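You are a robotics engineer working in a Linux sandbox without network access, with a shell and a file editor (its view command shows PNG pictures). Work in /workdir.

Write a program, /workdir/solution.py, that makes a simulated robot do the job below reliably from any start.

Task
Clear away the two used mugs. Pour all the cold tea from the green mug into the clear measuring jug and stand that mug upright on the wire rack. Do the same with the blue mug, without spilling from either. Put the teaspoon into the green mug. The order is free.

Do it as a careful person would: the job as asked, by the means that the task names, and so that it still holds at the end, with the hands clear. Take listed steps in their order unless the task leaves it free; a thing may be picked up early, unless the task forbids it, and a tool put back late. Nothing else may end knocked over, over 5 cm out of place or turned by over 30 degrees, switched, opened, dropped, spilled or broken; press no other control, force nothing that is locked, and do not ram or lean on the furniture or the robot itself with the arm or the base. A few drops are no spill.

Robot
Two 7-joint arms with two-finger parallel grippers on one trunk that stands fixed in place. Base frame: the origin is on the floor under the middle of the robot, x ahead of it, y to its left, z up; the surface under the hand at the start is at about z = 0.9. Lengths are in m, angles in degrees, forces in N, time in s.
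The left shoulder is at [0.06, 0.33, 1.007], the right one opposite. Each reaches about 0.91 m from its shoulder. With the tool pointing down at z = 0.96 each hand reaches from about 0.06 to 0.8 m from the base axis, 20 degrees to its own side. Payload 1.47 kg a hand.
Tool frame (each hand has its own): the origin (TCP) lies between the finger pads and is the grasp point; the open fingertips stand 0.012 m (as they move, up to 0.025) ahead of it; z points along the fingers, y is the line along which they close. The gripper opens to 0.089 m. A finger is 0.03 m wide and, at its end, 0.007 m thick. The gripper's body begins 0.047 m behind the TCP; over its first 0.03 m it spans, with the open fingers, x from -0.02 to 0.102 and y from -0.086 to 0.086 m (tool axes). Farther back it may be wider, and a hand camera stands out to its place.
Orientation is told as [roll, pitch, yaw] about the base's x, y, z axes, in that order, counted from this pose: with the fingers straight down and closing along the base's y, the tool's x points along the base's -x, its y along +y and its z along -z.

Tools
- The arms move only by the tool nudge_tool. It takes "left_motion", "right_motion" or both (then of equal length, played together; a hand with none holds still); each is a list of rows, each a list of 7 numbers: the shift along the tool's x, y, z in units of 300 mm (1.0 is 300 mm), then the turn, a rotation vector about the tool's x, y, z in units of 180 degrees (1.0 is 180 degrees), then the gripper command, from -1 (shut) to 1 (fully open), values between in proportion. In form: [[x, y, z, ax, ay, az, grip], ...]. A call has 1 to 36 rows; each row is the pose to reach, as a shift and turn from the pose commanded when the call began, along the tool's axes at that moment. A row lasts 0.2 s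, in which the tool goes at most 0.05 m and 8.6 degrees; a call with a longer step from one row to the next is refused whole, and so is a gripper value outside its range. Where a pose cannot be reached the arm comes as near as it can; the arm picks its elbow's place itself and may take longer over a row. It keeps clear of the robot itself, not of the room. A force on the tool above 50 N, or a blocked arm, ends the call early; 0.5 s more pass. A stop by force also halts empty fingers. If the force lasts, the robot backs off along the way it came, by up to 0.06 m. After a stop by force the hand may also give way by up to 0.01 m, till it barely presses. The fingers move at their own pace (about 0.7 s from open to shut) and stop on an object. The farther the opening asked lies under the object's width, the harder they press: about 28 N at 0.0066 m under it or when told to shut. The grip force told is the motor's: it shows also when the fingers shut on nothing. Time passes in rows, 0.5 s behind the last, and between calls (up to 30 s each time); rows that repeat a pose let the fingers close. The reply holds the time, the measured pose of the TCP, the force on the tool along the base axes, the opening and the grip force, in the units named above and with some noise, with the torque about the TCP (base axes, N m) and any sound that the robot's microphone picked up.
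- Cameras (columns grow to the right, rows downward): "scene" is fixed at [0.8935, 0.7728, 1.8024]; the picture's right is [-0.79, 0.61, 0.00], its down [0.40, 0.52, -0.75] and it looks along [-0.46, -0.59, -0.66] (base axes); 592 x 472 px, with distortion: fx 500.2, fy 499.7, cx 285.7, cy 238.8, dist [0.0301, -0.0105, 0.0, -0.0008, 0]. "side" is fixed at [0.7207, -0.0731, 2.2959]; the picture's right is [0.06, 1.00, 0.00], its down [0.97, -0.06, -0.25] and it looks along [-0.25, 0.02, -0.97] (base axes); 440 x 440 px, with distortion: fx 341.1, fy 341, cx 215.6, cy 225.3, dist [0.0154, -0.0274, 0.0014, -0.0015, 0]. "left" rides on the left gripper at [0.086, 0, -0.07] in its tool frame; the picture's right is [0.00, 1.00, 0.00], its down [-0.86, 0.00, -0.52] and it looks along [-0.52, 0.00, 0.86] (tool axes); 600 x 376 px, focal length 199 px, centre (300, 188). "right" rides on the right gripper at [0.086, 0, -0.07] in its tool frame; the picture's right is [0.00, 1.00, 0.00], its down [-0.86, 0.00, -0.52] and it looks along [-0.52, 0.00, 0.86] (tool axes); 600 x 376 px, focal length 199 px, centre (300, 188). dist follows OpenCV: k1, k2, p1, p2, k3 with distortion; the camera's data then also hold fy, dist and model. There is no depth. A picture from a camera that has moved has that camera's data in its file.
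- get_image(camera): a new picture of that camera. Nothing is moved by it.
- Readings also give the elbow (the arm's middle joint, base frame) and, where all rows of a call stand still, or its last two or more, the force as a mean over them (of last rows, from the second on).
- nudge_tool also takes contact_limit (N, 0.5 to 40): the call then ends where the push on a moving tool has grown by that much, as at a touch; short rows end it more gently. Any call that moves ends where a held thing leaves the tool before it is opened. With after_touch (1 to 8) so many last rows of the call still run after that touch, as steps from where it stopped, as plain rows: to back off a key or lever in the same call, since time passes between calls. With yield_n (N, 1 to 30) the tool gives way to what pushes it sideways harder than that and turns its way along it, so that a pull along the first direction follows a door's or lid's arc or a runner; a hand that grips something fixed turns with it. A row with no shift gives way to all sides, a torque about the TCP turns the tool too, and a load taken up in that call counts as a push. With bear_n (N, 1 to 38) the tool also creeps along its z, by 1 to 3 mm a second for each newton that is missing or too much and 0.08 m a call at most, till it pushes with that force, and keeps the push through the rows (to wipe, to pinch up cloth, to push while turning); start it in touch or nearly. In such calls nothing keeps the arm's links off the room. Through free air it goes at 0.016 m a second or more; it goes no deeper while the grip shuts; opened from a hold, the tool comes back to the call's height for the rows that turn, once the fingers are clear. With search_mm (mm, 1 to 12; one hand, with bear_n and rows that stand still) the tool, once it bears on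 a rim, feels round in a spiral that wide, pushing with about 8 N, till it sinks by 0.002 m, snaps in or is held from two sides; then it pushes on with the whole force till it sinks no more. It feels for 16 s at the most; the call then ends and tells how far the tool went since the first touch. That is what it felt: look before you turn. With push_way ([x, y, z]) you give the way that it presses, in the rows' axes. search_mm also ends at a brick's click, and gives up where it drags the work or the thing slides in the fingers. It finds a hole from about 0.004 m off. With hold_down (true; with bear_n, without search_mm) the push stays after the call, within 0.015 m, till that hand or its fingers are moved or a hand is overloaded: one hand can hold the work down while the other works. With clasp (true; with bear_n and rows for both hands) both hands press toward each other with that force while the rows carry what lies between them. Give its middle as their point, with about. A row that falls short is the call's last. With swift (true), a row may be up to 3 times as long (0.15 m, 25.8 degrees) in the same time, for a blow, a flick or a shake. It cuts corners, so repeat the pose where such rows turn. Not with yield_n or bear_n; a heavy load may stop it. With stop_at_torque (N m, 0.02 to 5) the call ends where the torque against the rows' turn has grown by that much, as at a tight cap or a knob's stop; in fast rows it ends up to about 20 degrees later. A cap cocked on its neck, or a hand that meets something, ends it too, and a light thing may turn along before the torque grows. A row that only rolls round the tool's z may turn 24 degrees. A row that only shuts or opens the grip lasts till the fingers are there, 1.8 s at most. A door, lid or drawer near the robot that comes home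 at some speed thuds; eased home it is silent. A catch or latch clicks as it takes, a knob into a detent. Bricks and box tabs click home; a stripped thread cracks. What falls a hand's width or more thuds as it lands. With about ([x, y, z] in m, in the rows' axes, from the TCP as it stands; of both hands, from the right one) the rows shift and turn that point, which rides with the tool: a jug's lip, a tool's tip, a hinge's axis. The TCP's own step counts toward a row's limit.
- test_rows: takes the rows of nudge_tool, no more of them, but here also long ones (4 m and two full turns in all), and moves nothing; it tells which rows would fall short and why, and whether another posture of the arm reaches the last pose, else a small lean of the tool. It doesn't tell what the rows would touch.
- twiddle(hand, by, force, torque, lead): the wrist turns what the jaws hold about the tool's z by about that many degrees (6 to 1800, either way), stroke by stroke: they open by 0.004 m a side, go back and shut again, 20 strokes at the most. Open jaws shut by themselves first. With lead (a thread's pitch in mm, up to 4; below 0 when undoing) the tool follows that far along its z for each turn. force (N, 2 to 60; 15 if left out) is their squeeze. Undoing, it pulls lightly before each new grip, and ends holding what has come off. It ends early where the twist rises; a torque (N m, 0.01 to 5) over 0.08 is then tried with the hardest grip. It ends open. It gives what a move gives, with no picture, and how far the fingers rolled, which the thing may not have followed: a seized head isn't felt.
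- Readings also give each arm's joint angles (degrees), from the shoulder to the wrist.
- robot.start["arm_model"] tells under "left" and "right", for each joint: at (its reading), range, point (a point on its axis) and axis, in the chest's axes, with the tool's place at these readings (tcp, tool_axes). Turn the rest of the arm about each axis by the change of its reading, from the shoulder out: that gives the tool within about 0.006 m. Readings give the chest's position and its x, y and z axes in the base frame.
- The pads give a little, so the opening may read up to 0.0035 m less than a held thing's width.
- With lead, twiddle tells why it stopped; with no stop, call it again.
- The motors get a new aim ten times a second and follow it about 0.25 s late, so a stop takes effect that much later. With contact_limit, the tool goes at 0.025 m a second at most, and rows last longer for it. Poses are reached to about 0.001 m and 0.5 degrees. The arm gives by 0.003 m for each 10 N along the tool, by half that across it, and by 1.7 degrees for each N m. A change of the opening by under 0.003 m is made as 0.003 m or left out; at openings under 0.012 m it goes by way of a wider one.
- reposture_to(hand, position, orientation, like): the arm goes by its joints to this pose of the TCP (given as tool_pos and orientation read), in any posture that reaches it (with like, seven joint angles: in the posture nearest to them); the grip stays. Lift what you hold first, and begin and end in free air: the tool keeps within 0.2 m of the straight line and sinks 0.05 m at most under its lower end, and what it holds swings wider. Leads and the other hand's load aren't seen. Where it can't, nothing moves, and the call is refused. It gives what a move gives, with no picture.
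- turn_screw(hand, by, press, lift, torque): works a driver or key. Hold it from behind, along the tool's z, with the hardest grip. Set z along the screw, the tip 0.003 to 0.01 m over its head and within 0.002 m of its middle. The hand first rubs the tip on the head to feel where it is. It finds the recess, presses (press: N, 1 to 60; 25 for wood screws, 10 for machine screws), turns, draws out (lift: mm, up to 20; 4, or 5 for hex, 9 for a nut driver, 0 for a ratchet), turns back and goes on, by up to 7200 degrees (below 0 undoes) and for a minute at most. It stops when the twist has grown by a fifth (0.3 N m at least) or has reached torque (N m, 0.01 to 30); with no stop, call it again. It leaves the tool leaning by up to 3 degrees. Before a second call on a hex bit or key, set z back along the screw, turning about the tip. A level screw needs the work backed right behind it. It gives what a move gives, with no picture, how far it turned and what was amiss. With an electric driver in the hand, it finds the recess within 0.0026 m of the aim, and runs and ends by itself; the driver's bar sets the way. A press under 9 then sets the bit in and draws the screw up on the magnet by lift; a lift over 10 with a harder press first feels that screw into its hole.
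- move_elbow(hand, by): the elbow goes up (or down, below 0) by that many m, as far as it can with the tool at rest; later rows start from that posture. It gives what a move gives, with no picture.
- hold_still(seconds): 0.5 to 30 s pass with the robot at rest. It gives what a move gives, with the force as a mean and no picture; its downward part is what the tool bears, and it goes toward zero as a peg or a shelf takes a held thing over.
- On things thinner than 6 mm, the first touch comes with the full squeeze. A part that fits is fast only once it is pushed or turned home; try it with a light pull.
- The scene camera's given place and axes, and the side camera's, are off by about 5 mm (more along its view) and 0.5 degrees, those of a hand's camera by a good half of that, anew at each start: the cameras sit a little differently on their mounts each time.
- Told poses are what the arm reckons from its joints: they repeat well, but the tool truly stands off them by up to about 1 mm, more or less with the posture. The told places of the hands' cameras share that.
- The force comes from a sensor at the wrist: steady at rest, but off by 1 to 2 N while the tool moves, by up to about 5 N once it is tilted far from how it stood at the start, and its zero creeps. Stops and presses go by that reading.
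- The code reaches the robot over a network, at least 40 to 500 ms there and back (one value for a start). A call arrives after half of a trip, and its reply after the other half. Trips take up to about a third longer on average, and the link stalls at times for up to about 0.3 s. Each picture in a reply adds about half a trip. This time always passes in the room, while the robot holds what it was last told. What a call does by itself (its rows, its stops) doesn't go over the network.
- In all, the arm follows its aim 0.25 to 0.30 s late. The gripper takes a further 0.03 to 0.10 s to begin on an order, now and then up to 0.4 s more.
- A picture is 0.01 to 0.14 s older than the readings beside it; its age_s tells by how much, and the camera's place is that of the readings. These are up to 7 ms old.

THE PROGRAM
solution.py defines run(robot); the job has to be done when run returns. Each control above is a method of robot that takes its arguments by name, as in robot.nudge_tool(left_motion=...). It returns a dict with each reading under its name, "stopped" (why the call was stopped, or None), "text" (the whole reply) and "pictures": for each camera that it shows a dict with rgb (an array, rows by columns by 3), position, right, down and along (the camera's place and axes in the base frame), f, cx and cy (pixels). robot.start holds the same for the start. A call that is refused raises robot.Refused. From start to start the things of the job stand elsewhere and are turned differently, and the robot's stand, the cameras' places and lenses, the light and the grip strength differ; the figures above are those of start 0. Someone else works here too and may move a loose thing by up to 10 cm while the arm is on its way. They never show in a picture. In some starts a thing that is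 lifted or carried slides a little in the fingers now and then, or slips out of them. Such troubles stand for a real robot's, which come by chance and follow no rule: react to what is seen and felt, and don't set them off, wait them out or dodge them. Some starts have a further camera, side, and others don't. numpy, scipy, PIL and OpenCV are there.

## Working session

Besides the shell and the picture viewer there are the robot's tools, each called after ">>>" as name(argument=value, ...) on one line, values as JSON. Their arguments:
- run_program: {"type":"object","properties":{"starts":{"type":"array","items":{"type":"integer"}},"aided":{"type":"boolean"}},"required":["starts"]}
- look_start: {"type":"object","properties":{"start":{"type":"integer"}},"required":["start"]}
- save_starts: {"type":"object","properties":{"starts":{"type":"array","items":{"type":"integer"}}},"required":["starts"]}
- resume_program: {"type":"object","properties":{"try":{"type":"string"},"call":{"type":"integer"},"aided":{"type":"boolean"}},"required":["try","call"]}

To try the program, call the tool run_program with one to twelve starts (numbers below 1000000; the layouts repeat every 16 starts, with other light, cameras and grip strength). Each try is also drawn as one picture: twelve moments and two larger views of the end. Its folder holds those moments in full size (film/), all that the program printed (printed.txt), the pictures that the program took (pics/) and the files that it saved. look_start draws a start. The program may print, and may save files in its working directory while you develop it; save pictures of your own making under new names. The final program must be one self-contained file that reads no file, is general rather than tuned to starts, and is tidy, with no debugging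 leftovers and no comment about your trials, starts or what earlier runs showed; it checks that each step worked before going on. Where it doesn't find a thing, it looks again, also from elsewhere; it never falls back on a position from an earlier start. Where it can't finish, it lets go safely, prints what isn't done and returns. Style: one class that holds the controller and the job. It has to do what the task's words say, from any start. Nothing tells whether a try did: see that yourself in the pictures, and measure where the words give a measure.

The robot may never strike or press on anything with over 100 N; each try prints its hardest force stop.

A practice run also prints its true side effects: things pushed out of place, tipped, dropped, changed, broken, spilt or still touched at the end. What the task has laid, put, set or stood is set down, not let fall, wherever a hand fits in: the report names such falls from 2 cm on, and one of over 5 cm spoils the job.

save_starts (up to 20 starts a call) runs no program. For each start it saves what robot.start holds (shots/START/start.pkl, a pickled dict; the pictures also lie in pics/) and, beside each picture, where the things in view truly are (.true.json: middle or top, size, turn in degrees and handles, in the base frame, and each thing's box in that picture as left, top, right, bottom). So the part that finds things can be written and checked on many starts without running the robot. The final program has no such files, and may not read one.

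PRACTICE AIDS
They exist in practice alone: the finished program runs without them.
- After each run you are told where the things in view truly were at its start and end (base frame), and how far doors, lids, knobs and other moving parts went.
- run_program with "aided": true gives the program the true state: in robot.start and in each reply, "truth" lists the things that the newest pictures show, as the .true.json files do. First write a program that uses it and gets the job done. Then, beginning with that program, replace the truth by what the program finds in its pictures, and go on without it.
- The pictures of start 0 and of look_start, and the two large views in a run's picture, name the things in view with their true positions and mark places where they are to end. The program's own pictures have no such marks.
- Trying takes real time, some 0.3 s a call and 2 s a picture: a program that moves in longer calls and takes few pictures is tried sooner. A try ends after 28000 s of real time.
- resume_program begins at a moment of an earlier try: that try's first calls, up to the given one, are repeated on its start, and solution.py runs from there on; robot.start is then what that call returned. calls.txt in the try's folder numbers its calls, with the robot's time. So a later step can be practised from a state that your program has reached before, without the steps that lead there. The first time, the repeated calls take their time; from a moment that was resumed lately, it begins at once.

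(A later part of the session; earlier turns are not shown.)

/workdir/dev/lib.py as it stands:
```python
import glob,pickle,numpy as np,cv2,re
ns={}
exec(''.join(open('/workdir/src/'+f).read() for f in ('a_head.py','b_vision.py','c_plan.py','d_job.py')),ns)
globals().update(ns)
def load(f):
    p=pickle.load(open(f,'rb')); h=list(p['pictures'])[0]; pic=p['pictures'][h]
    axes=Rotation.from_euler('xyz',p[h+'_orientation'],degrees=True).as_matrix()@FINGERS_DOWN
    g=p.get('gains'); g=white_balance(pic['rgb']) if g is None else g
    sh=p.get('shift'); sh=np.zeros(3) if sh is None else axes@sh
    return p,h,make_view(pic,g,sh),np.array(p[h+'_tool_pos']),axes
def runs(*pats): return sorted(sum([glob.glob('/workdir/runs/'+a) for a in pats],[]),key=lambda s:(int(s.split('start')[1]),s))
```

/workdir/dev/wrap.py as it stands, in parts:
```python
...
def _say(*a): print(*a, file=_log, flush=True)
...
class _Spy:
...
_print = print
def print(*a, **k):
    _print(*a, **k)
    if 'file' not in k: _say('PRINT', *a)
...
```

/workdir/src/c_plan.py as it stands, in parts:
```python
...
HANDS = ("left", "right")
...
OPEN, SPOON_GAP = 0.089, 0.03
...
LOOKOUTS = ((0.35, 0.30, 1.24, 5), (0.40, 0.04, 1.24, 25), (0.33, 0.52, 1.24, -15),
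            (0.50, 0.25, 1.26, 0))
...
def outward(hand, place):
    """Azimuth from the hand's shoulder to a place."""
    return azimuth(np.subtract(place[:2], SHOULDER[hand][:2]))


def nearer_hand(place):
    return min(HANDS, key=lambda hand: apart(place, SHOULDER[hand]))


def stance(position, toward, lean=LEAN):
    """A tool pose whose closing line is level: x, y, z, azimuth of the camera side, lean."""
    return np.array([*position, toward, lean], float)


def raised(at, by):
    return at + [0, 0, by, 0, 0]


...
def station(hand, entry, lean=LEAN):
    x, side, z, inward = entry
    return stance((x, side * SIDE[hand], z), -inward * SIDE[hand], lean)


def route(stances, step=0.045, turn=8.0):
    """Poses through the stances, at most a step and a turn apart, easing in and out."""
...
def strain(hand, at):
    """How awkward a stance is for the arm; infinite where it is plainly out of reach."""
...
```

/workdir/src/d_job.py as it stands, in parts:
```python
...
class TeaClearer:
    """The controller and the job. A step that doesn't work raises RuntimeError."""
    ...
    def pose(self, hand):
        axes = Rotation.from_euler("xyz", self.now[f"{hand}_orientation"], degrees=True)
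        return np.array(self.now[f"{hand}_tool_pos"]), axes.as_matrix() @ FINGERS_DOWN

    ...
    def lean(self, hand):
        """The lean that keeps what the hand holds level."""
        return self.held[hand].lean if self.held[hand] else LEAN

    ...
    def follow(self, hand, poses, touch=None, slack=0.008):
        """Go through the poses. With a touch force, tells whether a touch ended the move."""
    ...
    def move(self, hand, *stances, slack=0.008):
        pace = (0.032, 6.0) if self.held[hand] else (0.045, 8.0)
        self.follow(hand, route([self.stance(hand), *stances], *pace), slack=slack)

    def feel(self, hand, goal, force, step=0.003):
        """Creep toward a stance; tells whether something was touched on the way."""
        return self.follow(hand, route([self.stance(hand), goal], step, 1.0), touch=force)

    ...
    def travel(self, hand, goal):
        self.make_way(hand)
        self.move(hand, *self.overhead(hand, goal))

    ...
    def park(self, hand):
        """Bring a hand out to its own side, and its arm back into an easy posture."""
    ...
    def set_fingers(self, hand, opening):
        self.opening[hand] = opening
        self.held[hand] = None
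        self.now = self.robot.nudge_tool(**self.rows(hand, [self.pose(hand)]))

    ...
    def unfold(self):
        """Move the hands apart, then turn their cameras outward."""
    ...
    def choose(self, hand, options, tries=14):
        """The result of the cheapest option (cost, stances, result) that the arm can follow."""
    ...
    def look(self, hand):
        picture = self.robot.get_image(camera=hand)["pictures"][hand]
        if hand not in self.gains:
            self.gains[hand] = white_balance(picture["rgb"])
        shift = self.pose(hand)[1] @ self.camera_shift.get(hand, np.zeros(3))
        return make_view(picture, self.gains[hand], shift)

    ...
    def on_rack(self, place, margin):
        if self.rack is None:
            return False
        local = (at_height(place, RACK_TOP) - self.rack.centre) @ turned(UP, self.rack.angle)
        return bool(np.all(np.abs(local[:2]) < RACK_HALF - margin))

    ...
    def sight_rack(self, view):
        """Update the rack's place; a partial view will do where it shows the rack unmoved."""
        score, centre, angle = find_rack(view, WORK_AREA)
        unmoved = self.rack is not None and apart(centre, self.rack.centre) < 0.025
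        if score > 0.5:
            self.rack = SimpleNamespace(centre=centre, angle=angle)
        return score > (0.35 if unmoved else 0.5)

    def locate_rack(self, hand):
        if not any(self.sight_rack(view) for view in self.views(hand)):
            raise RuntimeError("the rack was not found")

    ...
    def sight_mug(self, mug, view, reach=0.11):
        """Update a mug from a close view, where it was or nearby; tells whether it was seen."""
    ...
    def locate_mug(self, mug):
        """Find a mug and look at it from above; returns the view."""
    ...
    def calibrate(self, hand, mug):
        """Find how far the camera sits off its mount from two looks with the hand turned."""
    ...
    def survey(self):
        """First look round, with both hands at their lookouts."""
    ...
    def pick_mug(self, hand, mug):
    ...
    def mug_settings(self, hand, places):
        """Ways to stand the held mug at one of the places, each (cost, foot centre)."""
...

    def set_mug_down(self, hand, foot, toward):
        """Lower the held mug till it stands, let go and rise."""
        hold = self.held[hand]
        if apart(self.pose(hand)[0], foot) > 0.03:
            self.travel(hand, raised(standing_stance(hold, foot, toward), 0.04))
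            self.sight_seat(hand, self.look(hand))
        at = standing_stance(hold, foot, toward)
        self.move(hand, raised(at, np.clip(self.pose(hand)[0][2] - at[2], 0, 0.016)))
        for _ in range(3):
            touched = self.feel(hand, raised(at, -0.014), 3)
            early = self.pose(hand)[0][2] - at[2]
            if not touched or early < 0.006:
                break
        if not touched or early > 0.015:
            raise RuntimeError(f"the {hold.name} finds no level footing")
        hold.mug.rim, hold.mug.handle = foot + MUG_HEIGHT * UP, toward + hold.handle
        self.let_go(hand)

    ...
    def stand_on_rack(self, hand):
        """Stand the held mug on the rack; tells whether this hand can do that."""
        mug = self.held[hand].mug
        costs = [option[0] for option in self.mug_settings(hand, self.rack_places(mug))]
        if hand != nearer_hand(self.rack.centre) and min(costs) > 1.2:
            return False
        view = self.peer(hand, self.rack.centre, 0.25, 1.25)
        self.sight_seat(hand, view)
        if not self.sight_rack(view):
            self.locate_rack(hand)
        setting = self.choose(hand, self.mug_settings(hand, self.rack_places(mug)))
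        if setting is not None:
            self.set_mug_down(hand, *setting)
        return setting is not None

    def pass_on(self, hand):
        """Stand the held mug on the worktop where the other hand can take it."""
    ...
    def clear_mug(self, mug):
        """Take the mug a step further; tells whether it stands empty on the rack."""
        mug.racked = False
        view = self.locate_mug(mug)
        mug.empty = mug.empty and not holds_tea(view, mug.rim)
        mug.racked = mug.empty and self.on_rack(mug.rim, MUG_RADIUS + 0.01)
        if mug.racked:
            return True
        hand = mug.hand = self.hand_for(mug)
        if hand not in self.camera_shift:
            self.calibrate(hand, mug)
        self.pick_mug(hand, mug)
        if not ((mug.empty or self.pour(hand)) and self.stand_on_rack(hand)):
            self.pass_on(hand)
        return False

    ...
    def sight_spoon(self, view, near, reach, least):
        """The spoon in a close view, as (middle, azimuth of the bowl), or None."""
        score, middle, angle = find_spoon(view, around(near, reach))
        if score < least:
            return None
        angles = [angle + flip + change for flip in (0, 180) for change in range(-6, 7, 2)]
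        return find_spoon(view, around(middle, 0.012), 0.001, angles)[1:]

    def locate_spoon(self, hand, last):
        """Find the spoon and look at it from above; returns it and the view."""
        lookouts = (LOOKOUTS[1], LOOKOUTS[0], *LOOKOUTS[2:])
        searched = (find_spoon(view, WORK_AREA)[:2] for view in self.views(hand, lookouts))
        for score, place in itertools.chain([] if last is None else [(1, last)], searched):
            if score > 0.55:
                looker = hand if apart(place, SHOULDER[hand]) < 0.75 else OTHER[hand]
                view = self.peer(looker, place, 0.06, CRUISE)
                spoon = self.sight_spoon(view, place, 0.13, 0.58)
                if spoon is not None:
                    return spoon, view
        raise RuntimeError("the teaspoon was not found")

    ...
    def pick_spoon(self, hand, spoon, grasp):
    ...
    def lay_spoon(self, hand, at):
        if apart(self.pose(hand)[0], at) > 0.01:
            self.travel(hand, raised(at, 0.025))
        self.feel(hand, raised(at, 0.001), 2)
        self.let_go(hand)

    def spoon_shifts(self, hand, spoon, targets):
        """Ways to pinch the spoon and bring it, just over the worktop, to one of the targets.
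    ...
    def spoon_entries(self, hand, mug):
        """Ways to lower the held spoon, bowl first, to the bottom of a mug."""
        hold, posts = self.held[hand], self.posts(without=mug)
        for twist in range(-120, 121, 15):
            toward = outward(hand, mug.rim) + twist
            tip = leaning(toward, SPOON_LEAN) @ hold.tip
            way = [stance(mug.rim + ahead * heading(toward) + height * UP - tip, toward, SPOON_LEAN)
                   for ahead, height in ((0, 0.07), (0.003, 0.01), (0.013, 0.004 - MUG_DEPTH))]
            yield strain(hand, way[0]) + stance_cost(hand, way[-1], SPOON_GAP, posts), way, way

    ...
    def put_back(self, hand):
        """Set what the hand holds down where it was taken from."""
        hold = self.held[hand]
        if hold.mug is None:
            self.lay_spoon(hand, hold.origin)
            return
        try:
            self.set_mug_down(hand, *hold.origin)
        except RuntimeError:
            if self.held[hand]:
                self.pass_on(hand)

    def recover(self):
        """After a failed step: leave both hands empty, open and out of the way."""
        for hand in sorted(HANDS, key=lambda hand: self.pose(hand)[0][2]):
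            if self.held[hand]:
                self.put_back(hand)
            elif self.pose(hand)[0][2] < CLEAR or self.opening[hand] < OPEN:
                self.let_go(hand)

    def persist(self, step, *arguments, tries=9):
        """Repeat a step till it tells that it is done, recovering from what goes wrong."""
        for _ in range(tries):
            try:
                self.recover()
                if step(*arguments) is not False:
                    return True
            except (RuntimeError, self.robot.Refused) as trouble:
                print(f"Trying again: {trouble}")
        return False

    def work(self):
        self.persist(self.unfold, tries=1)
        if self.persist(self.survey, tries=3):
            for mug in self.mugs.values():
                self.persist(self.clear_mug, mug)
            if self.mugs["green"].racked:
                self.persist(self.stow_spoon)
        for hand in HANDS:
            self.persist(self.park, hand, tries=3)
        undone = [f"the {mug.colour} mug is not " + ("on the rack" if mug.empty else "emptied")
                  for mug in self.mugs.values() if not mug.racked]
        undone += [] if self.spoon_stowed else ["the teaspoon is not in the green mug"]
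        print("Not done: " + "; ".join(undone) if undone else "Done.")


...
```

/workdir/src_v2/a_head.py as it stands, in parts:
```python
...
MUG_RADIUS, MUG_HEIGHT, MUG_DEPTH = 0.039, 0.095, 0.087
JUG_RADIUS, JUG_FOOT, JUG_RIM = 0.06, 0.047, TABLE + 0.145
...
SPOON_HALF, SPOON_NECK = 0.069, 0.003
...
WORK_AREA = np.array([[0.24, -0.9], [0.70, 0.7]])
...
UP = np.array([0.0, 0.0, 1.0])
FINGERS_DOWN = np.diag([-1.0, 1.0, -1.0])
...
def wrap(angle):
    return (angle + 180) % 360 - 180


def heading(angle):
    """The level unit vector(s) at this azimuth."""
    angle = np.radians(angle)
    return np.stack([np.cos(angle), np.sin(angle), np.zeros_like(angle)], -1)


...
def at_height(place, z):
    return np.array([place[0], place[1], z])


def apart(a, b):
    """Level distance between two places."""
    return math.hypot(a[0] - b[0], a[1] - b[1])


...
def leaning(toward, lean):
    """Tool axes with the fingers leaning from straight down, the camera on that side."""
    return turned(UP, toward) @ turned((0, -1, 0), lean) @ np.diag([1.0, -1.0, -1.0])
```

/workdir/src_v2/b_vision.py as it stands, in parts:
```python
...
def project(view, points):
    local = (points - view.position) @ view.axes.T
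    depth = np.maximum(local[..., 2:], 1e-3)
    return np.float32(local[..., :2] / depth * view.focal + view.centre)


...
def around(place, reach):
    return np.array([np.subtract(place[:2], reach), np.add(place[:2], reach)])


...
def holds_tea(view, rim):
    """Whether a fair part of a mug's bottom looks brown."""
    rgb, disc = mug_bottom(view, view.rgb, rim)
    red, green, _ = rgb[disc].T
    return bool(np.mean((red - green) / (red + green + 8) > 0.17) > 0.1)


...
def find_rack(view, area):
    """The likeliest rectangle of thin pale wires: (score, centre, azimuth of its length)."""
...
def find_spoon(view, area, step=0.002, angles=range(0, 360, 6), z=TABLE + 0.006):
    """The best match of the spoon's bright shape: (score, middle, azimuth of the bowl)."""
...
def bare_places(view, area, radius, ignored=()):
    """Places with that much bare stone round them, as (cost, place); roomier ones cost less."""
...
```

View /workdir/runs/013_start3/film.png

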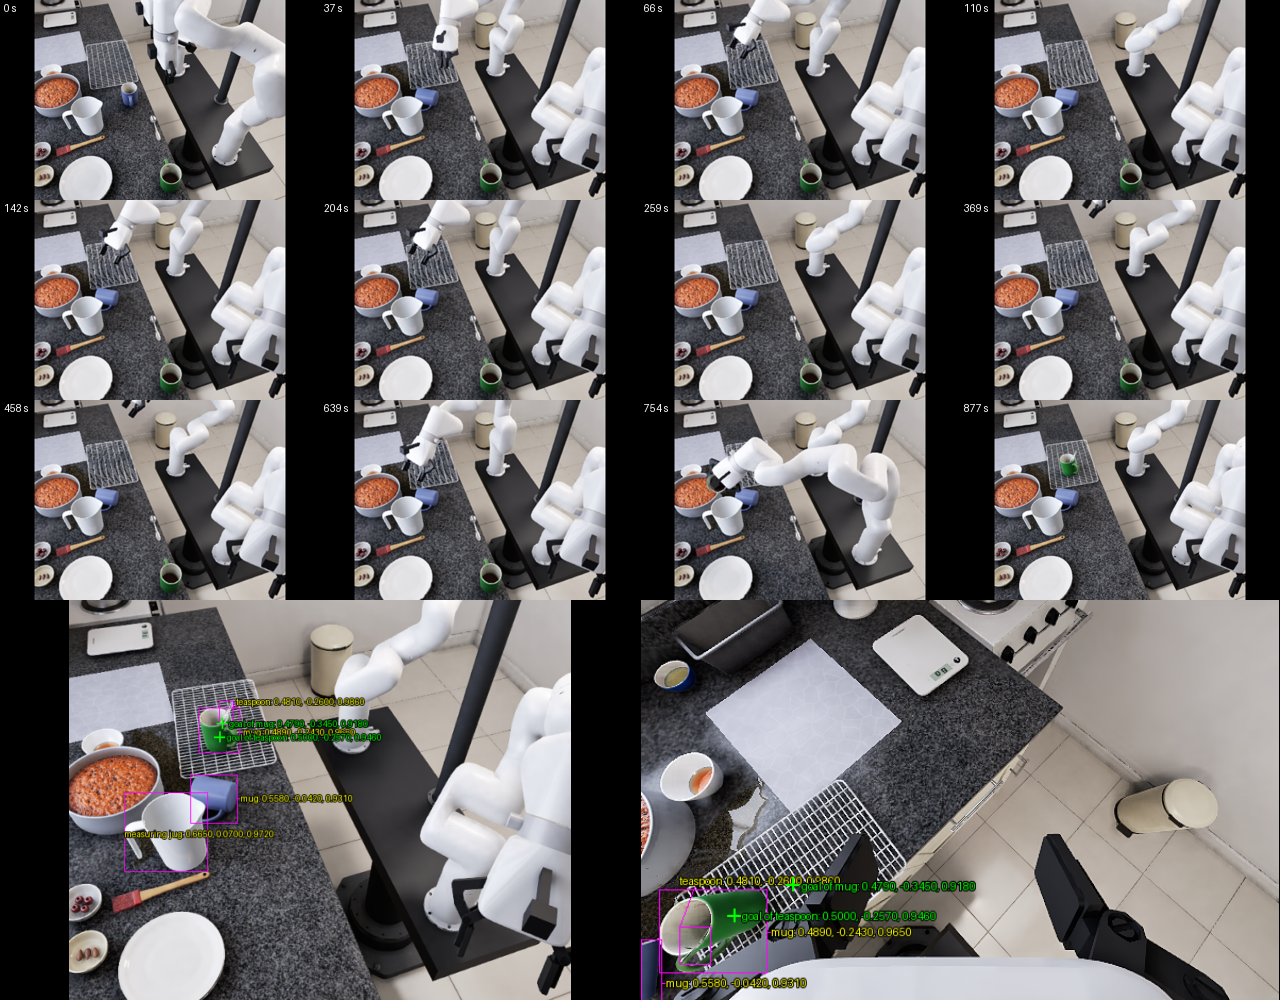

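```bash
cd /workdir && ls runs | tr '\n' ' '; echo; grep -l "slipped\|left the tool" runs/*/log.txt; for f in runs/009_start3; do grep -B14 -A10 -m1 "slipped" $f/log.txt | cut -c1-230; done; grep -h "grasp_force\|grasp force" -r runs/013_start3/*.txt | head -3; python3 - <<'E'
import pickle,glob
for r in sorted(glob.glob('/workdir/runs/01[123]_start*'),key=lambda s:int(s.split('start')[1])):
    o=[]
    for f in sorted(glob.glob(r+'/shot_*.pkl')):
        p=pickle.load(open(f,'rb')); h=list(p['pictures'])[0]
        if p.get('held') is not None and p['held'].mug is not None: o.append(p[h+'_grasp_force'])
    print(r[-11:],o[:3],end=' | ')
E
```

```text
002_start0 003_start0 004_start0 005_start13 006_start13 007_start16 007_start17 007_start18 007_start19 007_start20 007_start21 007_start22 007_start23 007_start24 007_start25 007_start26 007_start27 008_start0 008_start1 009_start0 009_start10 009_start11 009_start12 009_start2 009_start3 009_start4 009_start5 009_start6 009_start7 009_start8 009_start9 010_start12 011_start0 011_start10 011_start3 011_start7 012_start1 012_start11 012_start12 012_start13 012_start14 012_start15 012_start2 012_start4 012_start5 012_start6 012_start8 012_start9 013_start1 013_start14 013_start15 013_start3 
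runs/009_start3/log.txt
runs/009_start4/log.txt
runs/009_start7/log.txt
runs/011_start7/log.txt
runs/012_start14/log.txt
runs/012_start4/log.txt
runs/013_start14/log.txt
runs/013_start3/log.txt
       find_mug [0.6579, [0.3961, 0.44, 1.013]]
       fit_rim [[0.4041, 0.4379, 0.995], 0.0373, 0.9861]
       find_handle None
55 92.7 left pick_mug<clear_mug [0.4045, 0.4375, 1.0222] q [-50, -44, 48, 146, -14, 55, 82] F [0.1, 0.2, 0.3] w 0.0888  
56 95.7 left feel<pick_mug<clear_mug [0.4044, 0.4379, 0.9775] q [-52, -42, 53, 151, -15, 49, 87] F [0.1, 0.0, 0.0] w 0.0888  
57   shot 22 left rim_in_hand<pick_mug<clear_mug 
       find_mug [0.6275, [0.4024, 0.4359, 0.9955]]
       fit_rim [[0.404, 0.4386, 0.9955], 0.036, 0.7778]
58 97.5 left set_fingers<pick_mug<clear_mug [0.4038, 0.4383, 0.9774] q [-51, -43, 52, 151, -15, 48, 87] F [-0.5, 0.5, 0.2] w 0.0781  
59 98.8 left pick_mug<clear_mug [0.4046, 0.4377, 1.0071] q [-50, -44, 50, 148, -15, 53, 84] F [-0.1, 0.5, -3.8] w 0.0781  
60   shot 23 left rim_in_hand<check_seat<pick_mug [('mug', [0.403, 0.42, 0.977], -95.0, 1)]
       find_mug [0.6615, [0.4066, 0.4337, 1.0251]]
       fit_rim [[0.4055, 0.4384, 1.0251], 0.0359, 0.7639]
61 100.8 left travel<peer<pour [0.4055, 0.4362, 1.1371] q [-49, -45, 40, 131, -16, 68, 72] F [0.3, 0.1, -0.3] w 0.0 stopped in row 6 (left hand): the held thing left the tool; the commanded pose is now the measured one 
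PRINT Trying again: the green mug slipped out of the left hand
62 102.3 left set_fingers<recover [0.4054, 0.4361, 1.137] q [-49, -45, 40, 131, -16, 68, 72] F [-0.3, 0.2, -0.2] w 0.0888  
63 103.5 left recover [0.4053, 0.436, 1.1506] q [-49, -44, 40, 129, -16, 70, 71] F [-0.1, 0.2, 0.1] w 0.0888  
64 104.4 right set_fingers<recover [0.2812, -0.621, 1.2594] q [-34, -50, -12, 127, -10, 57, 1] F [0.2, 0.4, 0.2] w 0.0888  
65 105.7 right recover [0.2812, -0.621, 1.2594] q [-34, -50, -12, 127, -10, 57, 1] F [0.2, 0.4, 0.2] w 0.0888  
66 108.5 left travel<hover_over<locate_mug [0.4044, 0.438, 1.1496] q [-9, -56, -6, 149, -11, 42, 8] F [-0.2, 0.3, 0.1] w 0.0888  
67   shot 24 left hover_over<locate_mug<clear_mug 
       find_mug [0.9942, [0.4101, 0.4479, 0.995]]
       find_mug [0.9709, [0.4101, 0.4479, 1.013]]
       fit_rim [[0.409, 0.4489, 0.995], 0.0379, 0.9861]
       find_handle 264.0
/011_start0 [27.9, 28.2, 27.5] | /012_start1 [24.9, 25.0, 25.0] | /013_start1 [25.1, 24.9, 25.0] | /012_start2 [26.8, 27.8, 27.7] | /011_start3 [23.8, 24.0, 23.7] | /013_start3 [24.5, 24.1, 23.5] | /012_start4 [27.7, 27.1, 27.0] | /012_start5 [25.2, 24.6, 25.1] | /012_start6 [27.1, 27.6, 28.1] | /011_start7 [27.9, 27.4, 27.6] | /012_start8 [27.4, 24.8, 25.0] | /012_start9 [27.2, 26.8, 26.8] | 011_start10 [28.2, 27.5, 27.8] | 012_start11 [24.4, 24.9, 24.9] | 012_start12 [27.7, 28.1, 27.8] | 012_start13 [28.2, 27.3, 28.1] | 012_start14 [28.0, 25.4, 25.5] | 013_start14 [27.6, 27.3, 25.3] | 013_start15 [27.4, 27.7, 28.1] | 012_start15 [27.5, 27.3, 28.2] | 
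```

```bash
cd /workdir && cat > dev/ev6.py <<'E'
import sys; sys.path.insert(0,'/workdir/dev')
from lib import *
for r in runs(*sys.argv[1:]):
    out=[]; base=None; big=False
    for f in sorted(glob.glob(r+'/shot_*.pkl')):
        p=pickle.load(open(f,'rb')); h=list(p['pictures'])[0]
        held=p.get('held')
        if held is None or getattr(held,'mug',None) is None: base=None; continue
        axes=Rotation.from_euler('xyz',p[h+'_orientation'],degrees=True).as_matrix()@FINGERS_DOWN
        pos=np.array(p[h+'_tool_pos'])
        ms=[t for t in p.get('truth',[]) if t['name']=='mug' and np.linalg.norm(np.array(t['centre'])-pos)<0.09]
        if not ms: continue
        loc=leaning(0,45)@((np.array(ms[0]['centre'])-pos)@axes)
        if base is None: base=loc; t0=p['t']; out.append('| '+held.name[:1]+' z%.0f'%(loc[2]*1000))
        d=(loc-base)*1000
        out.append('%.0fs:%.0f,%.0f'%(p['t']-t0,d[0],d[2])); big|=abs(d).max()>3
    if big: print(r[-11:],' '.join(out))
E
python3 dev/ev6.py '009_*' '01[123]_*'
```

```text
/009_start3 | b z-30 0s:0,0 4s:0,1 4s:0,1 10s:1,-0 25s:3,1 29s:3,2 31s:3,2 36s:3,1 | g z-30 0s:0,0 | g z-29 0s:0,0 6s:-0,-0 6s:1,-0 12s:1,-3 27s:1,-3 31s:4,-7 35s:6,-12
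/011_start3 | b z-28 0s:0,0 4s:1,-0 10s:1,-1 25s:2,0 30s:3,1 34s:2,-0 | g z-29 0s:0,0 6s:1,1 12s:-0,0 27s:7,-1 31s:7,-1 35s:7,-1
/013_start3 | b z-29 0s:0,0 | g z-28 0s:0,0 6s:0,-0 12s:-0,-0 27s:1,-0 31s:3,-3 35s:3,-4
/009_start4 | b z-30 0s:0,0 5s:2,-2 5s:2,-2 12s:1,-3 29s:2,-2 33s:2,-2 36s:2,-3 | b z-39 0s:0,0 | b z-39 0s:0,0 | g z-29 0s:0,0 4s:-1,0 4s:-1,0 11s:-0,-1 26s:0,-2 30s:-1,-4 34s:-0,-3
/012_start4 | b z-30 0s:0,0 5s:2,-4 11s:1,-7 28s:3,-6 32s:2,-10 37s:0,-18 | g z-29 0s:0,0 4s:-1,-3 11s:0,-2 26s:0,-2 30s:1,-3 34s:-1,-3
/012_start6 | b z-29 0s:0,0 4s:1,1 10s:-0,-1 25s:2,0 30s:2,-0 34s:1,-0 | g z-29 0s:0,0 5s:0,-0 11s:1,-1 27s:3,1 31s:3,1 36s:3,0 | g z-29 0s:0,0 6s:1,-0 10s:1,-0
/009_start7 | b z-32 0s:0,0 3s:-0,0 3s:-0,0 9s:2,-3 24s:5,-4 28s:6,-11 33s:6,-11 | g z-30 0s:0,0 4s:1,-1 4s:1,-1 10s:1,-0 25s:0,-0 29s:1,-0 32s:0,-1
/011_start7 | b z-29 0s:0,0 3s:-0,0 9s:-1,-0 24s:-0,1 29s:1,-1 33s:-0,-1 | g z-28 0s:0,0 4s:0,-3 10s:1,-5 25s:3,-5 29s:3,-5 33s:3,-5
/009_start8 | b z-29 0s:0,0 4s:-1,-0 4s:-1,-0 11s:0,-1 26s:-0,-1 31s:0,0 34s:1,-1 | b z-31 0s:0,0 | b z-36 0s:0,0 | g z-30 0s:0,0 4s:0,-1 4s:0,-1 12s:1,-0 27s:4,1 31s:5,-0 36s:4,-4
/012_start8 | b z-29 0s:0,0 4s:0,-1 10s:-0,-1 26s:1,-0 30s:1,-0 35s:1,-0 | g z-29 0s:0,0 4s:1,-7 11s:0,-7 26s:0,-6 31s:-0,-10 35s:-1,-10
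009_start10 | b z-29 0s:0,0 4s:-0,-1 4s:-0,0 11s:-2,-1 26s:-1,-0 31s:-1,-0 36s:-2,1 | g z-30 0s:0,0 6s:0,0 6s:-0,0 13s:-0,-0 29s:4,1 34s:5,2 39s:5,2 | g z-30 0s:0,0 5s:1,-0 11s:-0,-1 | g z-30 0s:0,0 5s:1,1 11s:1,1
012_start14 | b z-29 0s:0,0 4s:1,-0 10s:-1,-1 25s:2,-5 30s:2,-5 35s:2,-5 | g z-29 0s:0,0 4s:1,-2 11s:1,-3 26s:4,-4 31s:6,-7 35s:5,-7
013_start14 | b z-29 0s:0,0 4s:-0,0 11s:-1,-1 27s:-1,-1 32s:-1,-1 36s:-1,-3 | g z-29 0s:0,0 4s:1,1 11s:1,-1 26s:5,-3 31s:4,-2 35s:4,-1
```

```bash
cd /workdir && grep -A2 "shot.*pick_spoon" runs/013_start*/log.txt | grep find_spoon | awk 'NR%2==0' | cut -c1-120; grep "set_fingers<pick_spoon" runs/013_*/log.txt | sed 's/.*\(start[0-9]*\).*\( F .*\)/\1 \2/'; grep -A7 "feel<put_spoon_in" runs/013_start1/log.txt | cut -c1-200; python3 - <<'E'
import glob,pickle
from PIL import Image, ImageDraw
out=sorted(glob.glob('runs/013_start1[45]/shot_*pick_spoon*.pkl'))[:4]+[sorted(glob.glob(f'runs/013_start{s}/shot_*.pkl'))[-1] for s in (1,14)]
W=500;H=W*376//600;cols=3
im=Image.new('RGB',(W*cols,H*2))
for j,f in enumerate(out):
    p=Image.fromarray(list(pickle.load(open(f,'rb'))['pictures'].values())[0]['rgb']); p.thumbnail((W,H)); ImageDraw.Draw(p).text((3,3),f[5:50],fill=(255,255,0)); im.paste(p,((j%cols)*W,(j//cols)*H))
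im.save('dev/t.png')
E
```

```text
runs/013_start1/log.txt-       find_spoon [0.8359, [0.521, 0.079, 0.906], 74.0]
runs/013_start14/log.txt-       find_spoon [0.818, [0.431, 0.041, 0.906], 218.0]
runs/013_start14/log.txt-       find_spoon [0.809, [0.469, 0.155, 0.906], 94.0]
runs/013_start15/log.txt-       find_spoon [0.7344, [0.417, 0.13, 0.906], 198.0]
runs/013_start15/log.txt-       find_spoon [0.8499, [0.4425, 0.122, 0.906], 66.0]
runs/013_start3/log.txt-       find_spoon [0.7842, [0.373, 0.17, 0.906], 268.0]
runs/013_start3/log.txt-       find_spoon [0.8102, [0.4968, 0.259, 0.906], 32.0]
start1  F [0.2, 0.1, -0.4] w 0.0061  
start14  F [0.9, -0.3, 2.2] w 0.0067  
start14  F [-0.4, -0.4, 0.6] w 0.0056  
start15  F [-0.6, -0.9, 1.5] w 0.0068  
start15  F [0.2, 1.4, 1.1] w 0.0055  
start3  F [0.5, 0.5, 0.6] w 0.0059  
start3  F [-0.3, 0.1, 0.1] w 0.0059  
99 186.7 right feel<put_spoon_in<stow_spoon [0.5181, -0.2575, 1.0062] q [5, 18, 6, 86, -2, 99, 1] F [-0.1, -0.1, -0.7] w 0.0061  
100 187.8 right set_fingers<let_go<put_spoon_in [0.5181, -0.2574, 1.006] q [5, 18, 6, 86, -2, 99, 1] F [-0.2, -0.1, -0.2] w 0.0198  
101 189.5 right let_go<put_spoon_in<stow_spoon [0.5181, -0.2574, 1.1001] q [5, 21, 6, 67, -2, 116, 1] F [-0.6, 0.0, -0.5] w 0.0198  
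102 192.5 right travel<hover_over<locate_mug [0.5118, -0.2576, 1.1498] q [5, -34, 4, 138, 4, 31, -3] F [0.1, -0.6, -0.3] w 0.089  
103   shot 33 right hover_over<locate_mug<stow_spoon [('tea', [0.492, -0.262, 0.986], 9.0, 64)]
       fit_rim [[0.5117, -0.2578, 1.013], 0.0387, 0.9306]
       find_handle 321.0
       edges_inside 0.2344
```

View /workdir/dev/t.png

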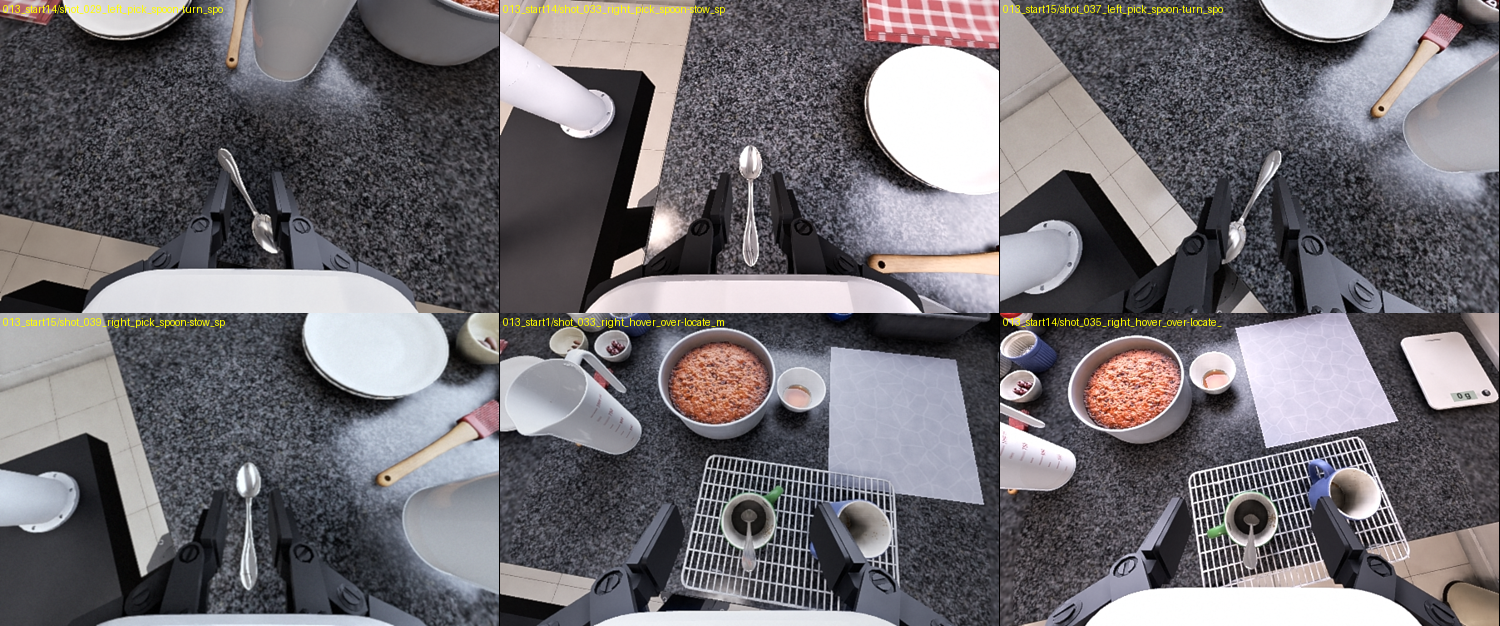

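```bash
cd /workdir && cat > dev/ev7.py <<'E'
import sys; sys.path.insert(0,'/workdir/dev')
from lib import *
mode=sys.argv[1]
for r in runs(*sys.argv[2:]):
    out=[]
    fs=sorted(glob.glob(r+'/shot_*.pkl'))
    rack=None
    for f in fs:
        p=pickle.load(open(f,'rb'))
        for t in p.get('truth',[]):
            if t['name']=='rack': rack=t
    for f in fs:
        p,h,v,pos,axes=load(f)
        if mode=='rack' and 'hover_over-locate' in f and apart(pos,rack['top'] if 'top' in rack else rack['centre'])<0.2:
            s,c,a=find_rack(v,WORK_AREA); tc=rack['top'] if 'top' in rack else rack['centre']
            out.append('%.2f/%.0fmm/%.0f'%(s,1000*apart(c,tc),(a-rack['yaw']+90)%180-90))
            if len(out)==3: break
        if mode=='spoon' and ('survey' in f or 'views' in f or 'peer-locate_spo' in f):
            sp=[t for t in p.get('truth',[]) if t['name']=='teaspoon']
            if sp:
                c=np.array(sp[0]['centre']); m=np.zeros(v.light.shape,np.uint8)
                line=project(v,c+np.array([[-.075],[.075]])*heading(sp[0]['yaw']))
                w=int(0.04*v.focal/np.linalg.norm(v.position-c))
                cv2.line(m,tuple(map(int,line[0])),tuple(map(int,line[1])),1,w)
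                v.light=np.where(m>0,np.median(v.light[cv2.dilate(m,np.ones((9,9)))>m]) if m.any() else 0,v.light).astype(np.float32)
            s,c,a=find_spoon(v,WORK_AREA)
            out.append('%.2f'%s+(' (%.2f,%.2f)'%tuple(c[:2]) if s>0.5 else ''))
    print(r[-7:],' '.join(out),flush=True)
E
(python3 dev/ev7.py rack '01[12]_*' > /tmp/a.txt & python3 dev/ev7.py spoon '01[12]_start?' '012_start1[1-4]' > /tmp/b.txt; wait); cat /tmp/a.txt; cut -c1-260 /tmp/b.txt
```

```text
_start0 0.42/32mm/-33 0.56/4mm/-3 0.56/4mm/-3
_start1 0.63/10mm/-3 0.70/2mm/0 0.63/7mm/0
_start2 0.57/4mm/0 0.64/4mm/-3 0.52/0mm/-3
_start3 0.65/3mm/-2 0.65/7mm/1 0.62/1mm/-2
_start4 0.52/4mm/2 0.73/3mm/-1 0.65/5mm/-1
_start5 0.57/4mm/0 0.66/2mm/0 0.66/2mm/0
_start6 0.46/34mm/-13 0.57/5mm/-1 0.55/5mm/-1
_start7 0.59/2mm/-2 0.65/10mm/1 0.63/2mm/1
_start8 0.58/6mm/-3 0.75/1mm/0 0.64/5mm/-3
_start9 0.47/1mm/-4 0.61/3mm/-1 0.59/1mm/-4
start10 0.38/65mm/-42 0.55/1mm/0 0.57/1mm/0
start11 0.43/44mm/-25 0.51/4mm/-1 0.50/4mm/-1
start12 0.60/6mm/0 0.71/6mm/3 0.67/3mm/0
start13 0.56/7mm/-3 0.70/4mm/-3 0.66/8mm/3
start14 0.49/5mm/1 0.62/3mm/1 0.61/3mm/1
start15 0.47/4mm/0 0.60/6mm/0 0.61/6mm/0
_start0 0.50 (0.34,0.37) 0.51 (0.58,-0.78) 0.52 (0.67,0.49) 0.55 (0.67,0.50) 0.54 (0.67,0.50) 0.58 (0.55,0.00)
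_start1 0.52 (0.67,0.54) 0.50 0.55 (0.67,0.55) 0.58 (0.24,0.05) 0.55 (0.67,0.55) 0.56 (0.24,0.04) 0.55 (0.31,0.09) 0.57 (0.24,0.05) 0.55 (0.31,0.10) 0.56 (0.24,0.05) 0.55 (0.67,0.55) 0.56 (0.24,0.05) 0.55 (0.67,0.55) 0.57 (0.24,0.05) 0.55 (0.67,0.55) 0.57 (0.2
_start2 0.55 (0.67,-0.25) 0.59 (0.40,0.12) 0.59 (0.68,-0.24) 0.55 (0.62,0.55) 0.53 (0.68,0.49)
_start3 0.53 (0.37,0.52) 0.54 (0.35,-0.38) 0.54 (0.67,0.54) 0.48 0.53 (0.67,0.54)
_start4 0.58 (0.68,0.67) 0.52 (0.40,-0.63) 0.59 (0.67,-0.34) 0.56 (0.68,-0.27) 0.54 (0.51,-0.05) 0.60 (0.31,0.06) 0.54 (0.62,0.44)
_start5 0.52 (0.67,0.54) 0.49 0.51 (0.67,0.54) 0.57 (0.24,-0.24) 0.63 (0.45,0.01) 0.65 (0.27,0.09)
_start6 0.56 (0.67,-0.30) 0.50 0.60 (0.56,-0.45) 0.59 (0.67,-0.29) 0.52 (0.45,-0.18) 0.55 (0.62,0.50)
_start7 0.55 (0.40,0.18) 0.51 (0.39,-0.12) 0.53 (0.31,0.10) 0.57 (0.55,-0.14) 0.52 (0.31,0.10) 0.58 (0.45,-0.23) 0.53 (0.31,0.10) 0.52 (0.43,-0.31)
_start8 0.56 (0.66,-0.31) 0.50 0.59 (0.67,-0.29) 0.59 (0.48,-0.16)
_start9 0.56 (0.67,-0.31) 0.52 (0.69,0.48) 0.60 (0.67,-0.29) 0.53 (0.63,0.50) 0.54 (0.62,0.50) 0.60 (0.67,-0.29) 0.55 (0.62,0.50)
start11 0.52 (0.35,0.36) 0.51 (0.58,-0.78) 0.56 (0.67,0.50) 0.51 (0.53,-0.18)
start12 0.51 (0.67,0.67) 0.49 0.55 (0.67,0.50) 0.53 (0.67,0.50)
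start13 0.56 (0.67,-0.31) 0.52 (0.44,-0.60) 0.58 (0.67,-0.29) 0.55 (0.49,-0.11)
start14 0.59 (0.34,0.37) 0.53 (0.70,0.48) 0.55 (0.31,0.08) 0.53 (0.51,-0.14) 0.55 (0.58,0.01) 0.54 (0.68,0.66) 0.53 (0.67,0.49)
```

```bash
cd /workdir && for k in "views<locate_spoon" "peer<locate_spoon" "pick_spoon"; do echo $k; grep -h -A1 "shot [0-9]* [a-z]* $k" runs/01[123]_*/log.txt | grep find_spoon | sed 's/.*find_spoon \[\([0-9.]*\),.*/\1/' | sort -n | head -12 | tr '\n' ' '; echo; done; cat > dev/ev8.py <<'E'
import sys; sys.path.insert(0,'/workdir/dev')
from lib import *
res=[]
for r in runs(*sys.argv[1:]):
    for f in sorted(glob.glob(r+'/shot_*.pkl')):
        if 'survey' not in f and 'hover_over-locate' not in f: continue
        p,h,v,pos,axes=load(f)
        sp=[t for t in p.get('truth',[]) if t['name']=='teaspoon']
        if not sp or sp[0]['centre'][2]>0.92: continue
        c=np.array(sp[0]['centre']); d=apart(c,v.position)
        if d>0.3: continue
        s,m,a=find_spoon(v,around(c,0.012))
        res.append((round(s,2),round(d,2),f[14:45]))
res.sort(); print(len(res)); print(*res[:14],sep='\n')
E
python3 dev/ev8.py '007_*' '01[12]_*'
```

```text
views<locate_spoon
0.6119 0.6996 0.7009 0.7323 0.7389 0.7395 0.7419 0.7443 0.7474 0.7519 0.754 0.7554 
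peer<locate_spoon
0.7574 0.7621 0.7638 0.7681 0.7687 0.7688 0.7771 0.7802 0.783 0.7839 0.784 0.7844 
pick_spoon
0.6148 0.6431 0.6663 0.6869 0.7096 0.7105 0.7336 0.7471 0.7597 0.7624 0.7705 0.7706 
45
(0.29, 0.17, '012_start11/shot_016_right_hove')
(0.41, 0.17, '012_start9/shot_016_left_hover_')
(0.42, 0.15, '012_start4/shot_016_left_hover_')
(0.42, 0.29, '012_start15/shot_016_left_hover')
(0.43, 0.27, '011_start3/shot_016_left_hover_')
(0.44, 0.2, '011_start10/shot_016_left_hover')
(0.46, 0.15, '012_start14/shot_016_right_hove')
(0.49, 0.17, '012_start14/shot_004_right_hove')
(0.55, 0.2, '011_start3/shot_004_right_hover')
(0.57, 0.12, '012_start9/shot_001_left_survey')
(0.6, 0.12, '012_start15/shot_027_right_hove')
(0.62, 0.18, '011_start7/shot_004_right_hover')
(0.63, 0.26, '012_start15/shot_004_right_hove')
(0.67, 0.14, '011_start7/shot_016_left_hover_')
```

```bash
cd /workdir && python3 - <<'E'
def sub(f,a,b):
    s=open(f).read(); assert s.count(a)==1,(a,s.count(a)); open(f,'w').write(s.replace(a,b))
P='src/c_plan.py'; J='src/d_job.py'
sub(J,"self.sight_spoon(view, place, 0.13, 0.58)","self.sight_spoon(view, place, 0.13, 0.66)")
sub(J,"(0.013, 0.004 - MUG_DEPTH)","(0.014, 0.004 - MUG_DEPTH)")
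sub(J,'''    def set_mug_down(self, hand, foot, toward):
        """Lower the held mug till it stands, let go and rise."""''','''    def set_mug_down(self, hand, foot, toward, leeway=0.015):
        """Lower the held mug till it stands, within a leeway of the place, let go and rise."""''')
sub(J,"np.clip(self.pose(hand)[0][2] - at[2], 0, 0.016)","np.clip(self.pose(hand)[0][2] - at[2], 0, leeway)")
sub(J,"if not touched or early > 0.015:","if not touched or early > leeway - 0.001:")
sub(J,'''            self.locate_rack(hand)
        setting =''','''            self.locate_rack(hand)
        for other in self.mugs.values():
            if other.racked:
                self.sight_mug(other, view)
        setting =''')
sub(J,'''        mug.empty = mug.empty and not holds_tea(view, mug.rim)
        mug.racked = mug.empty and self.on_rack(mug.rim, MUG_RADIUS + 0.01)
''','''        mug.empty = mug.empty and (self.spoon_stowed or not holds_tea(view, mug.rim))
        if mug.empty:
            self.sight_rack(view)
            mug.racked = self.on_rack(mug.rim, MUG_RADIUS + 0.01)
''')
sub(J,'''        if hold.mug is None:
            self.lay_spoon(hand, hold.origin)
            return
        try:
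            self.set_mug_down(hand, *hold.origin)
        except RuntimeError:
            if self.held[hand]:
                self.pass_on(hand)
''','''        if hold.mug is None:
            self.lay_spoon(hand, hold.origin)
        else:
            self.set_mug_down(hand, *hold.origin, leeway=0.04)
''')
sub(J,'''    def persist(self, step, *arguments, tries=9):
        """Repeat a step till it tells that it is done, recovering from what goes wrong."""
        for _ in range(tries):
''','''    def persist(self, step, *arguments, tries=10):
        """Repeat a step till it tells that it is done, or the same trouble keeps coming."""
        troubles = []
        for _ in range(tries):
''')
sub(J,'''                print(f"Trying again: {trouble}")
        return False
''','''                print(f"Trouble: {trouble}")
                troubles.append(str(trouble))
                if troubles.count(troubles[-1]) == 4:
                    break
        return False
''')
sub(J,'''                self.persist(self.stow_spoon)
''','''                self.persist(self.stow_spoon)
            for mug in self.mugs.values():
                if mug.racked:  # see that it still stands there
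                    self.persist(self.clear_mug, mug)
''')
E
cat >> dev/wrap.py <<'E'
E
cat > dev/scramble.py <<'E'


# ======== development only: first rearrange the things, to get layouts beyond the given ones
def _scramble(j, rng):
    j.unfold(); j.survey()
    for m in j.mugs.values(): j.locate_mug(m)
    front = min(j.nearest_x, j.jug[0] - 0.24)
    spoon, view = j.locate_spoon('right', None)
    def tryit(fn):
        try: fn()
        except RuntimeError as e: _say('SCRAMBLE', e); _print('scramble:', e)
        j.recover()
    def places(hand, area, radius, ignored=()):
        out = []
        for e in (LOOKOUTS[0], LOOKOUTS[1]):
            j.travel(hand, station(hand, e, j.lean(hand)))
            out += [p for c, p in bare_places(j.look(hand), np.array(area), radius, ignored) if not j.on_rack(p, -radius)]
        return out
    def move_jug():
        hand = rng.choice(HANDS)
        cand = places(hand, [[front + .08, -0.15], [0.62, 0.2]], 0.1)
        opts = []
        for p in cand:
            for _ in range(4):
                t0 = outward(hand, j.jug) + rng.uniform(-100, 100); t1 = outward(hand, p) + rng.uniform(-100, 100)
                for s in (90, -90):
                    if abs(wrap(t0 + s - 180)) < 25 or abs(wrap(t0 + s)) < 40: continue
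                    a = stance(j.jug + 0.057 * heading(t0 + s) - 0.02 * UP, t0, 0); b = stance(at_height(p, JUG_RIM) + 0.057 * heading(t1 + s) - 0.02 * UP, t1, 0)
                    line = np.linspace(j.jug, p, 8)
                    if min(apart(q, m.rim) for q in line for m in j.mugs.values()) < 0.175: continue
                    opts.append((rng.random() - abs(t1 - t0) / 100 + strain(hand, a) + strain(hand, b), [a, raised(b, .02)], (a, b, p)))
        c = j.choose(hand, opts)
        if c is None: return
        a, b, p = c
        j.opening[hand] = 0.04; j.travel(hand, raised(a, 0.06)); j.move(hand, a); j.set_fingers(hand, 0)
        j.follow(hand, route([j.stance(hand), raised(a, .025), raised(b, .025)], 0.015, 4)); j.feel(hand, raised(b, -0.01), 3)
        j.set_fingers(hand, 0.04); j.move(hand, raised(b, 0.1)); j.opening[hand] = OPEN; j.jug = at_height(p, JUG_RIM)
    def move_mug(m):
        j.locate_mug(m); hand = nearer_hand(m.rim); m.hand = hand
        if hand not in j.camera_shift: j.calibrate(hand, m)
        cand = places(hand, [[front - .02, -0.28], [0.6, 0.52]], 0.06)
        j.pick_mug(hand, m)
        pick = [(3 * rng.random(), p) for p in cand if apart(p, j.jug) > 0.165]
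        opts = [(3 * rng.random() + 0.15 * c, w, r) for c, w, r in j.mug_settings(hand, pick) if c < 9]
        s = j.choose(hand, opts)
        if s is not None: j.set_mug_down(hand, *s)
    def move_spoon():
        spoon, view = j.locate_spoon('right', None)
        outline = spoon[0] + np.linspace(-SPOON_HALF, SPOON_HALF, 8)[:, None] * heading(spoon[1])
        cand = places('right', [[front - .03, -0.25], [0.6, 0.1]], 0.07, outline) + places('left', [[front - .03, 0.0], [0.6, 0.5]], 0.07, outline)
        targets = [(0, cand[rng.integers(len(cand))], rng.uniform(-180, 180)) for _ in range(30)]
        for hand in rng.permutation(HANDS):
            opts = [(3 * rng.random() + 0.1 * c, w, r) for c, w, r in j.spoon_shifts(hand, spoon, targets) if c < 9]
            c = j.choose(hand, opts)
            if c is not None:
                j.pick_spoon(hand, spoon, c[0]); j.move(hand, raised(c[1], 0.018)); j.lay_spoon(hand, c[1]); return
    steps = [lambda m=m: move_mug(m) for m in j.mugs.values()] + [move_spoon]
    if rng.random() < JUG_SHARE: steps.append(move_jug)
    for i in rng.permutation(len(steps)): tryit(steps[i])
    for hand in HANDS: j.park(hand)
JUG_SHARE = 0.6
def run(robot):
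    spy = _Spy(robot); spy.job = TeaClearer(spy)
    rng = np.random.default_rng(int(robot.start['pictures']['left']['rgb'].sum()))
    try: _scramble(spy.job, rng)
    except RuntimeError as e: _print('scramble gave up:', e); spy.job.recover()
    spy.start = spy.now
    r = robot.get_image(camera='scene')
    from PIL import Image; Image.fromarray(r['pictures']['scene']['rgb']).save('scrambled.png')
    _say('SCRAMBLED', spy.n, [(t['name'], t.get('centre'), t.get('yaw')) for t in r.get('truth', [])])
    spy.job = TeaClearer(spy); spy.job.work()
E
cat > build.sh <<'E'
#!/bin/bash
cd /workdir
cat src/a_head.py src/b_vision.py src/c_plan.py src/d_job.py > solution.py
[ "$1" = final ] || cat dev/wrap.py >> solution.py
[ "$1" = scramble ] && cat dev/scramble.py >> solution.py
python3 -c "import runpy; runpy.run_path('solution.py')"
E
./build.sh scramble; awk 'length>100' src/*.py
```

```text
(no output)
```

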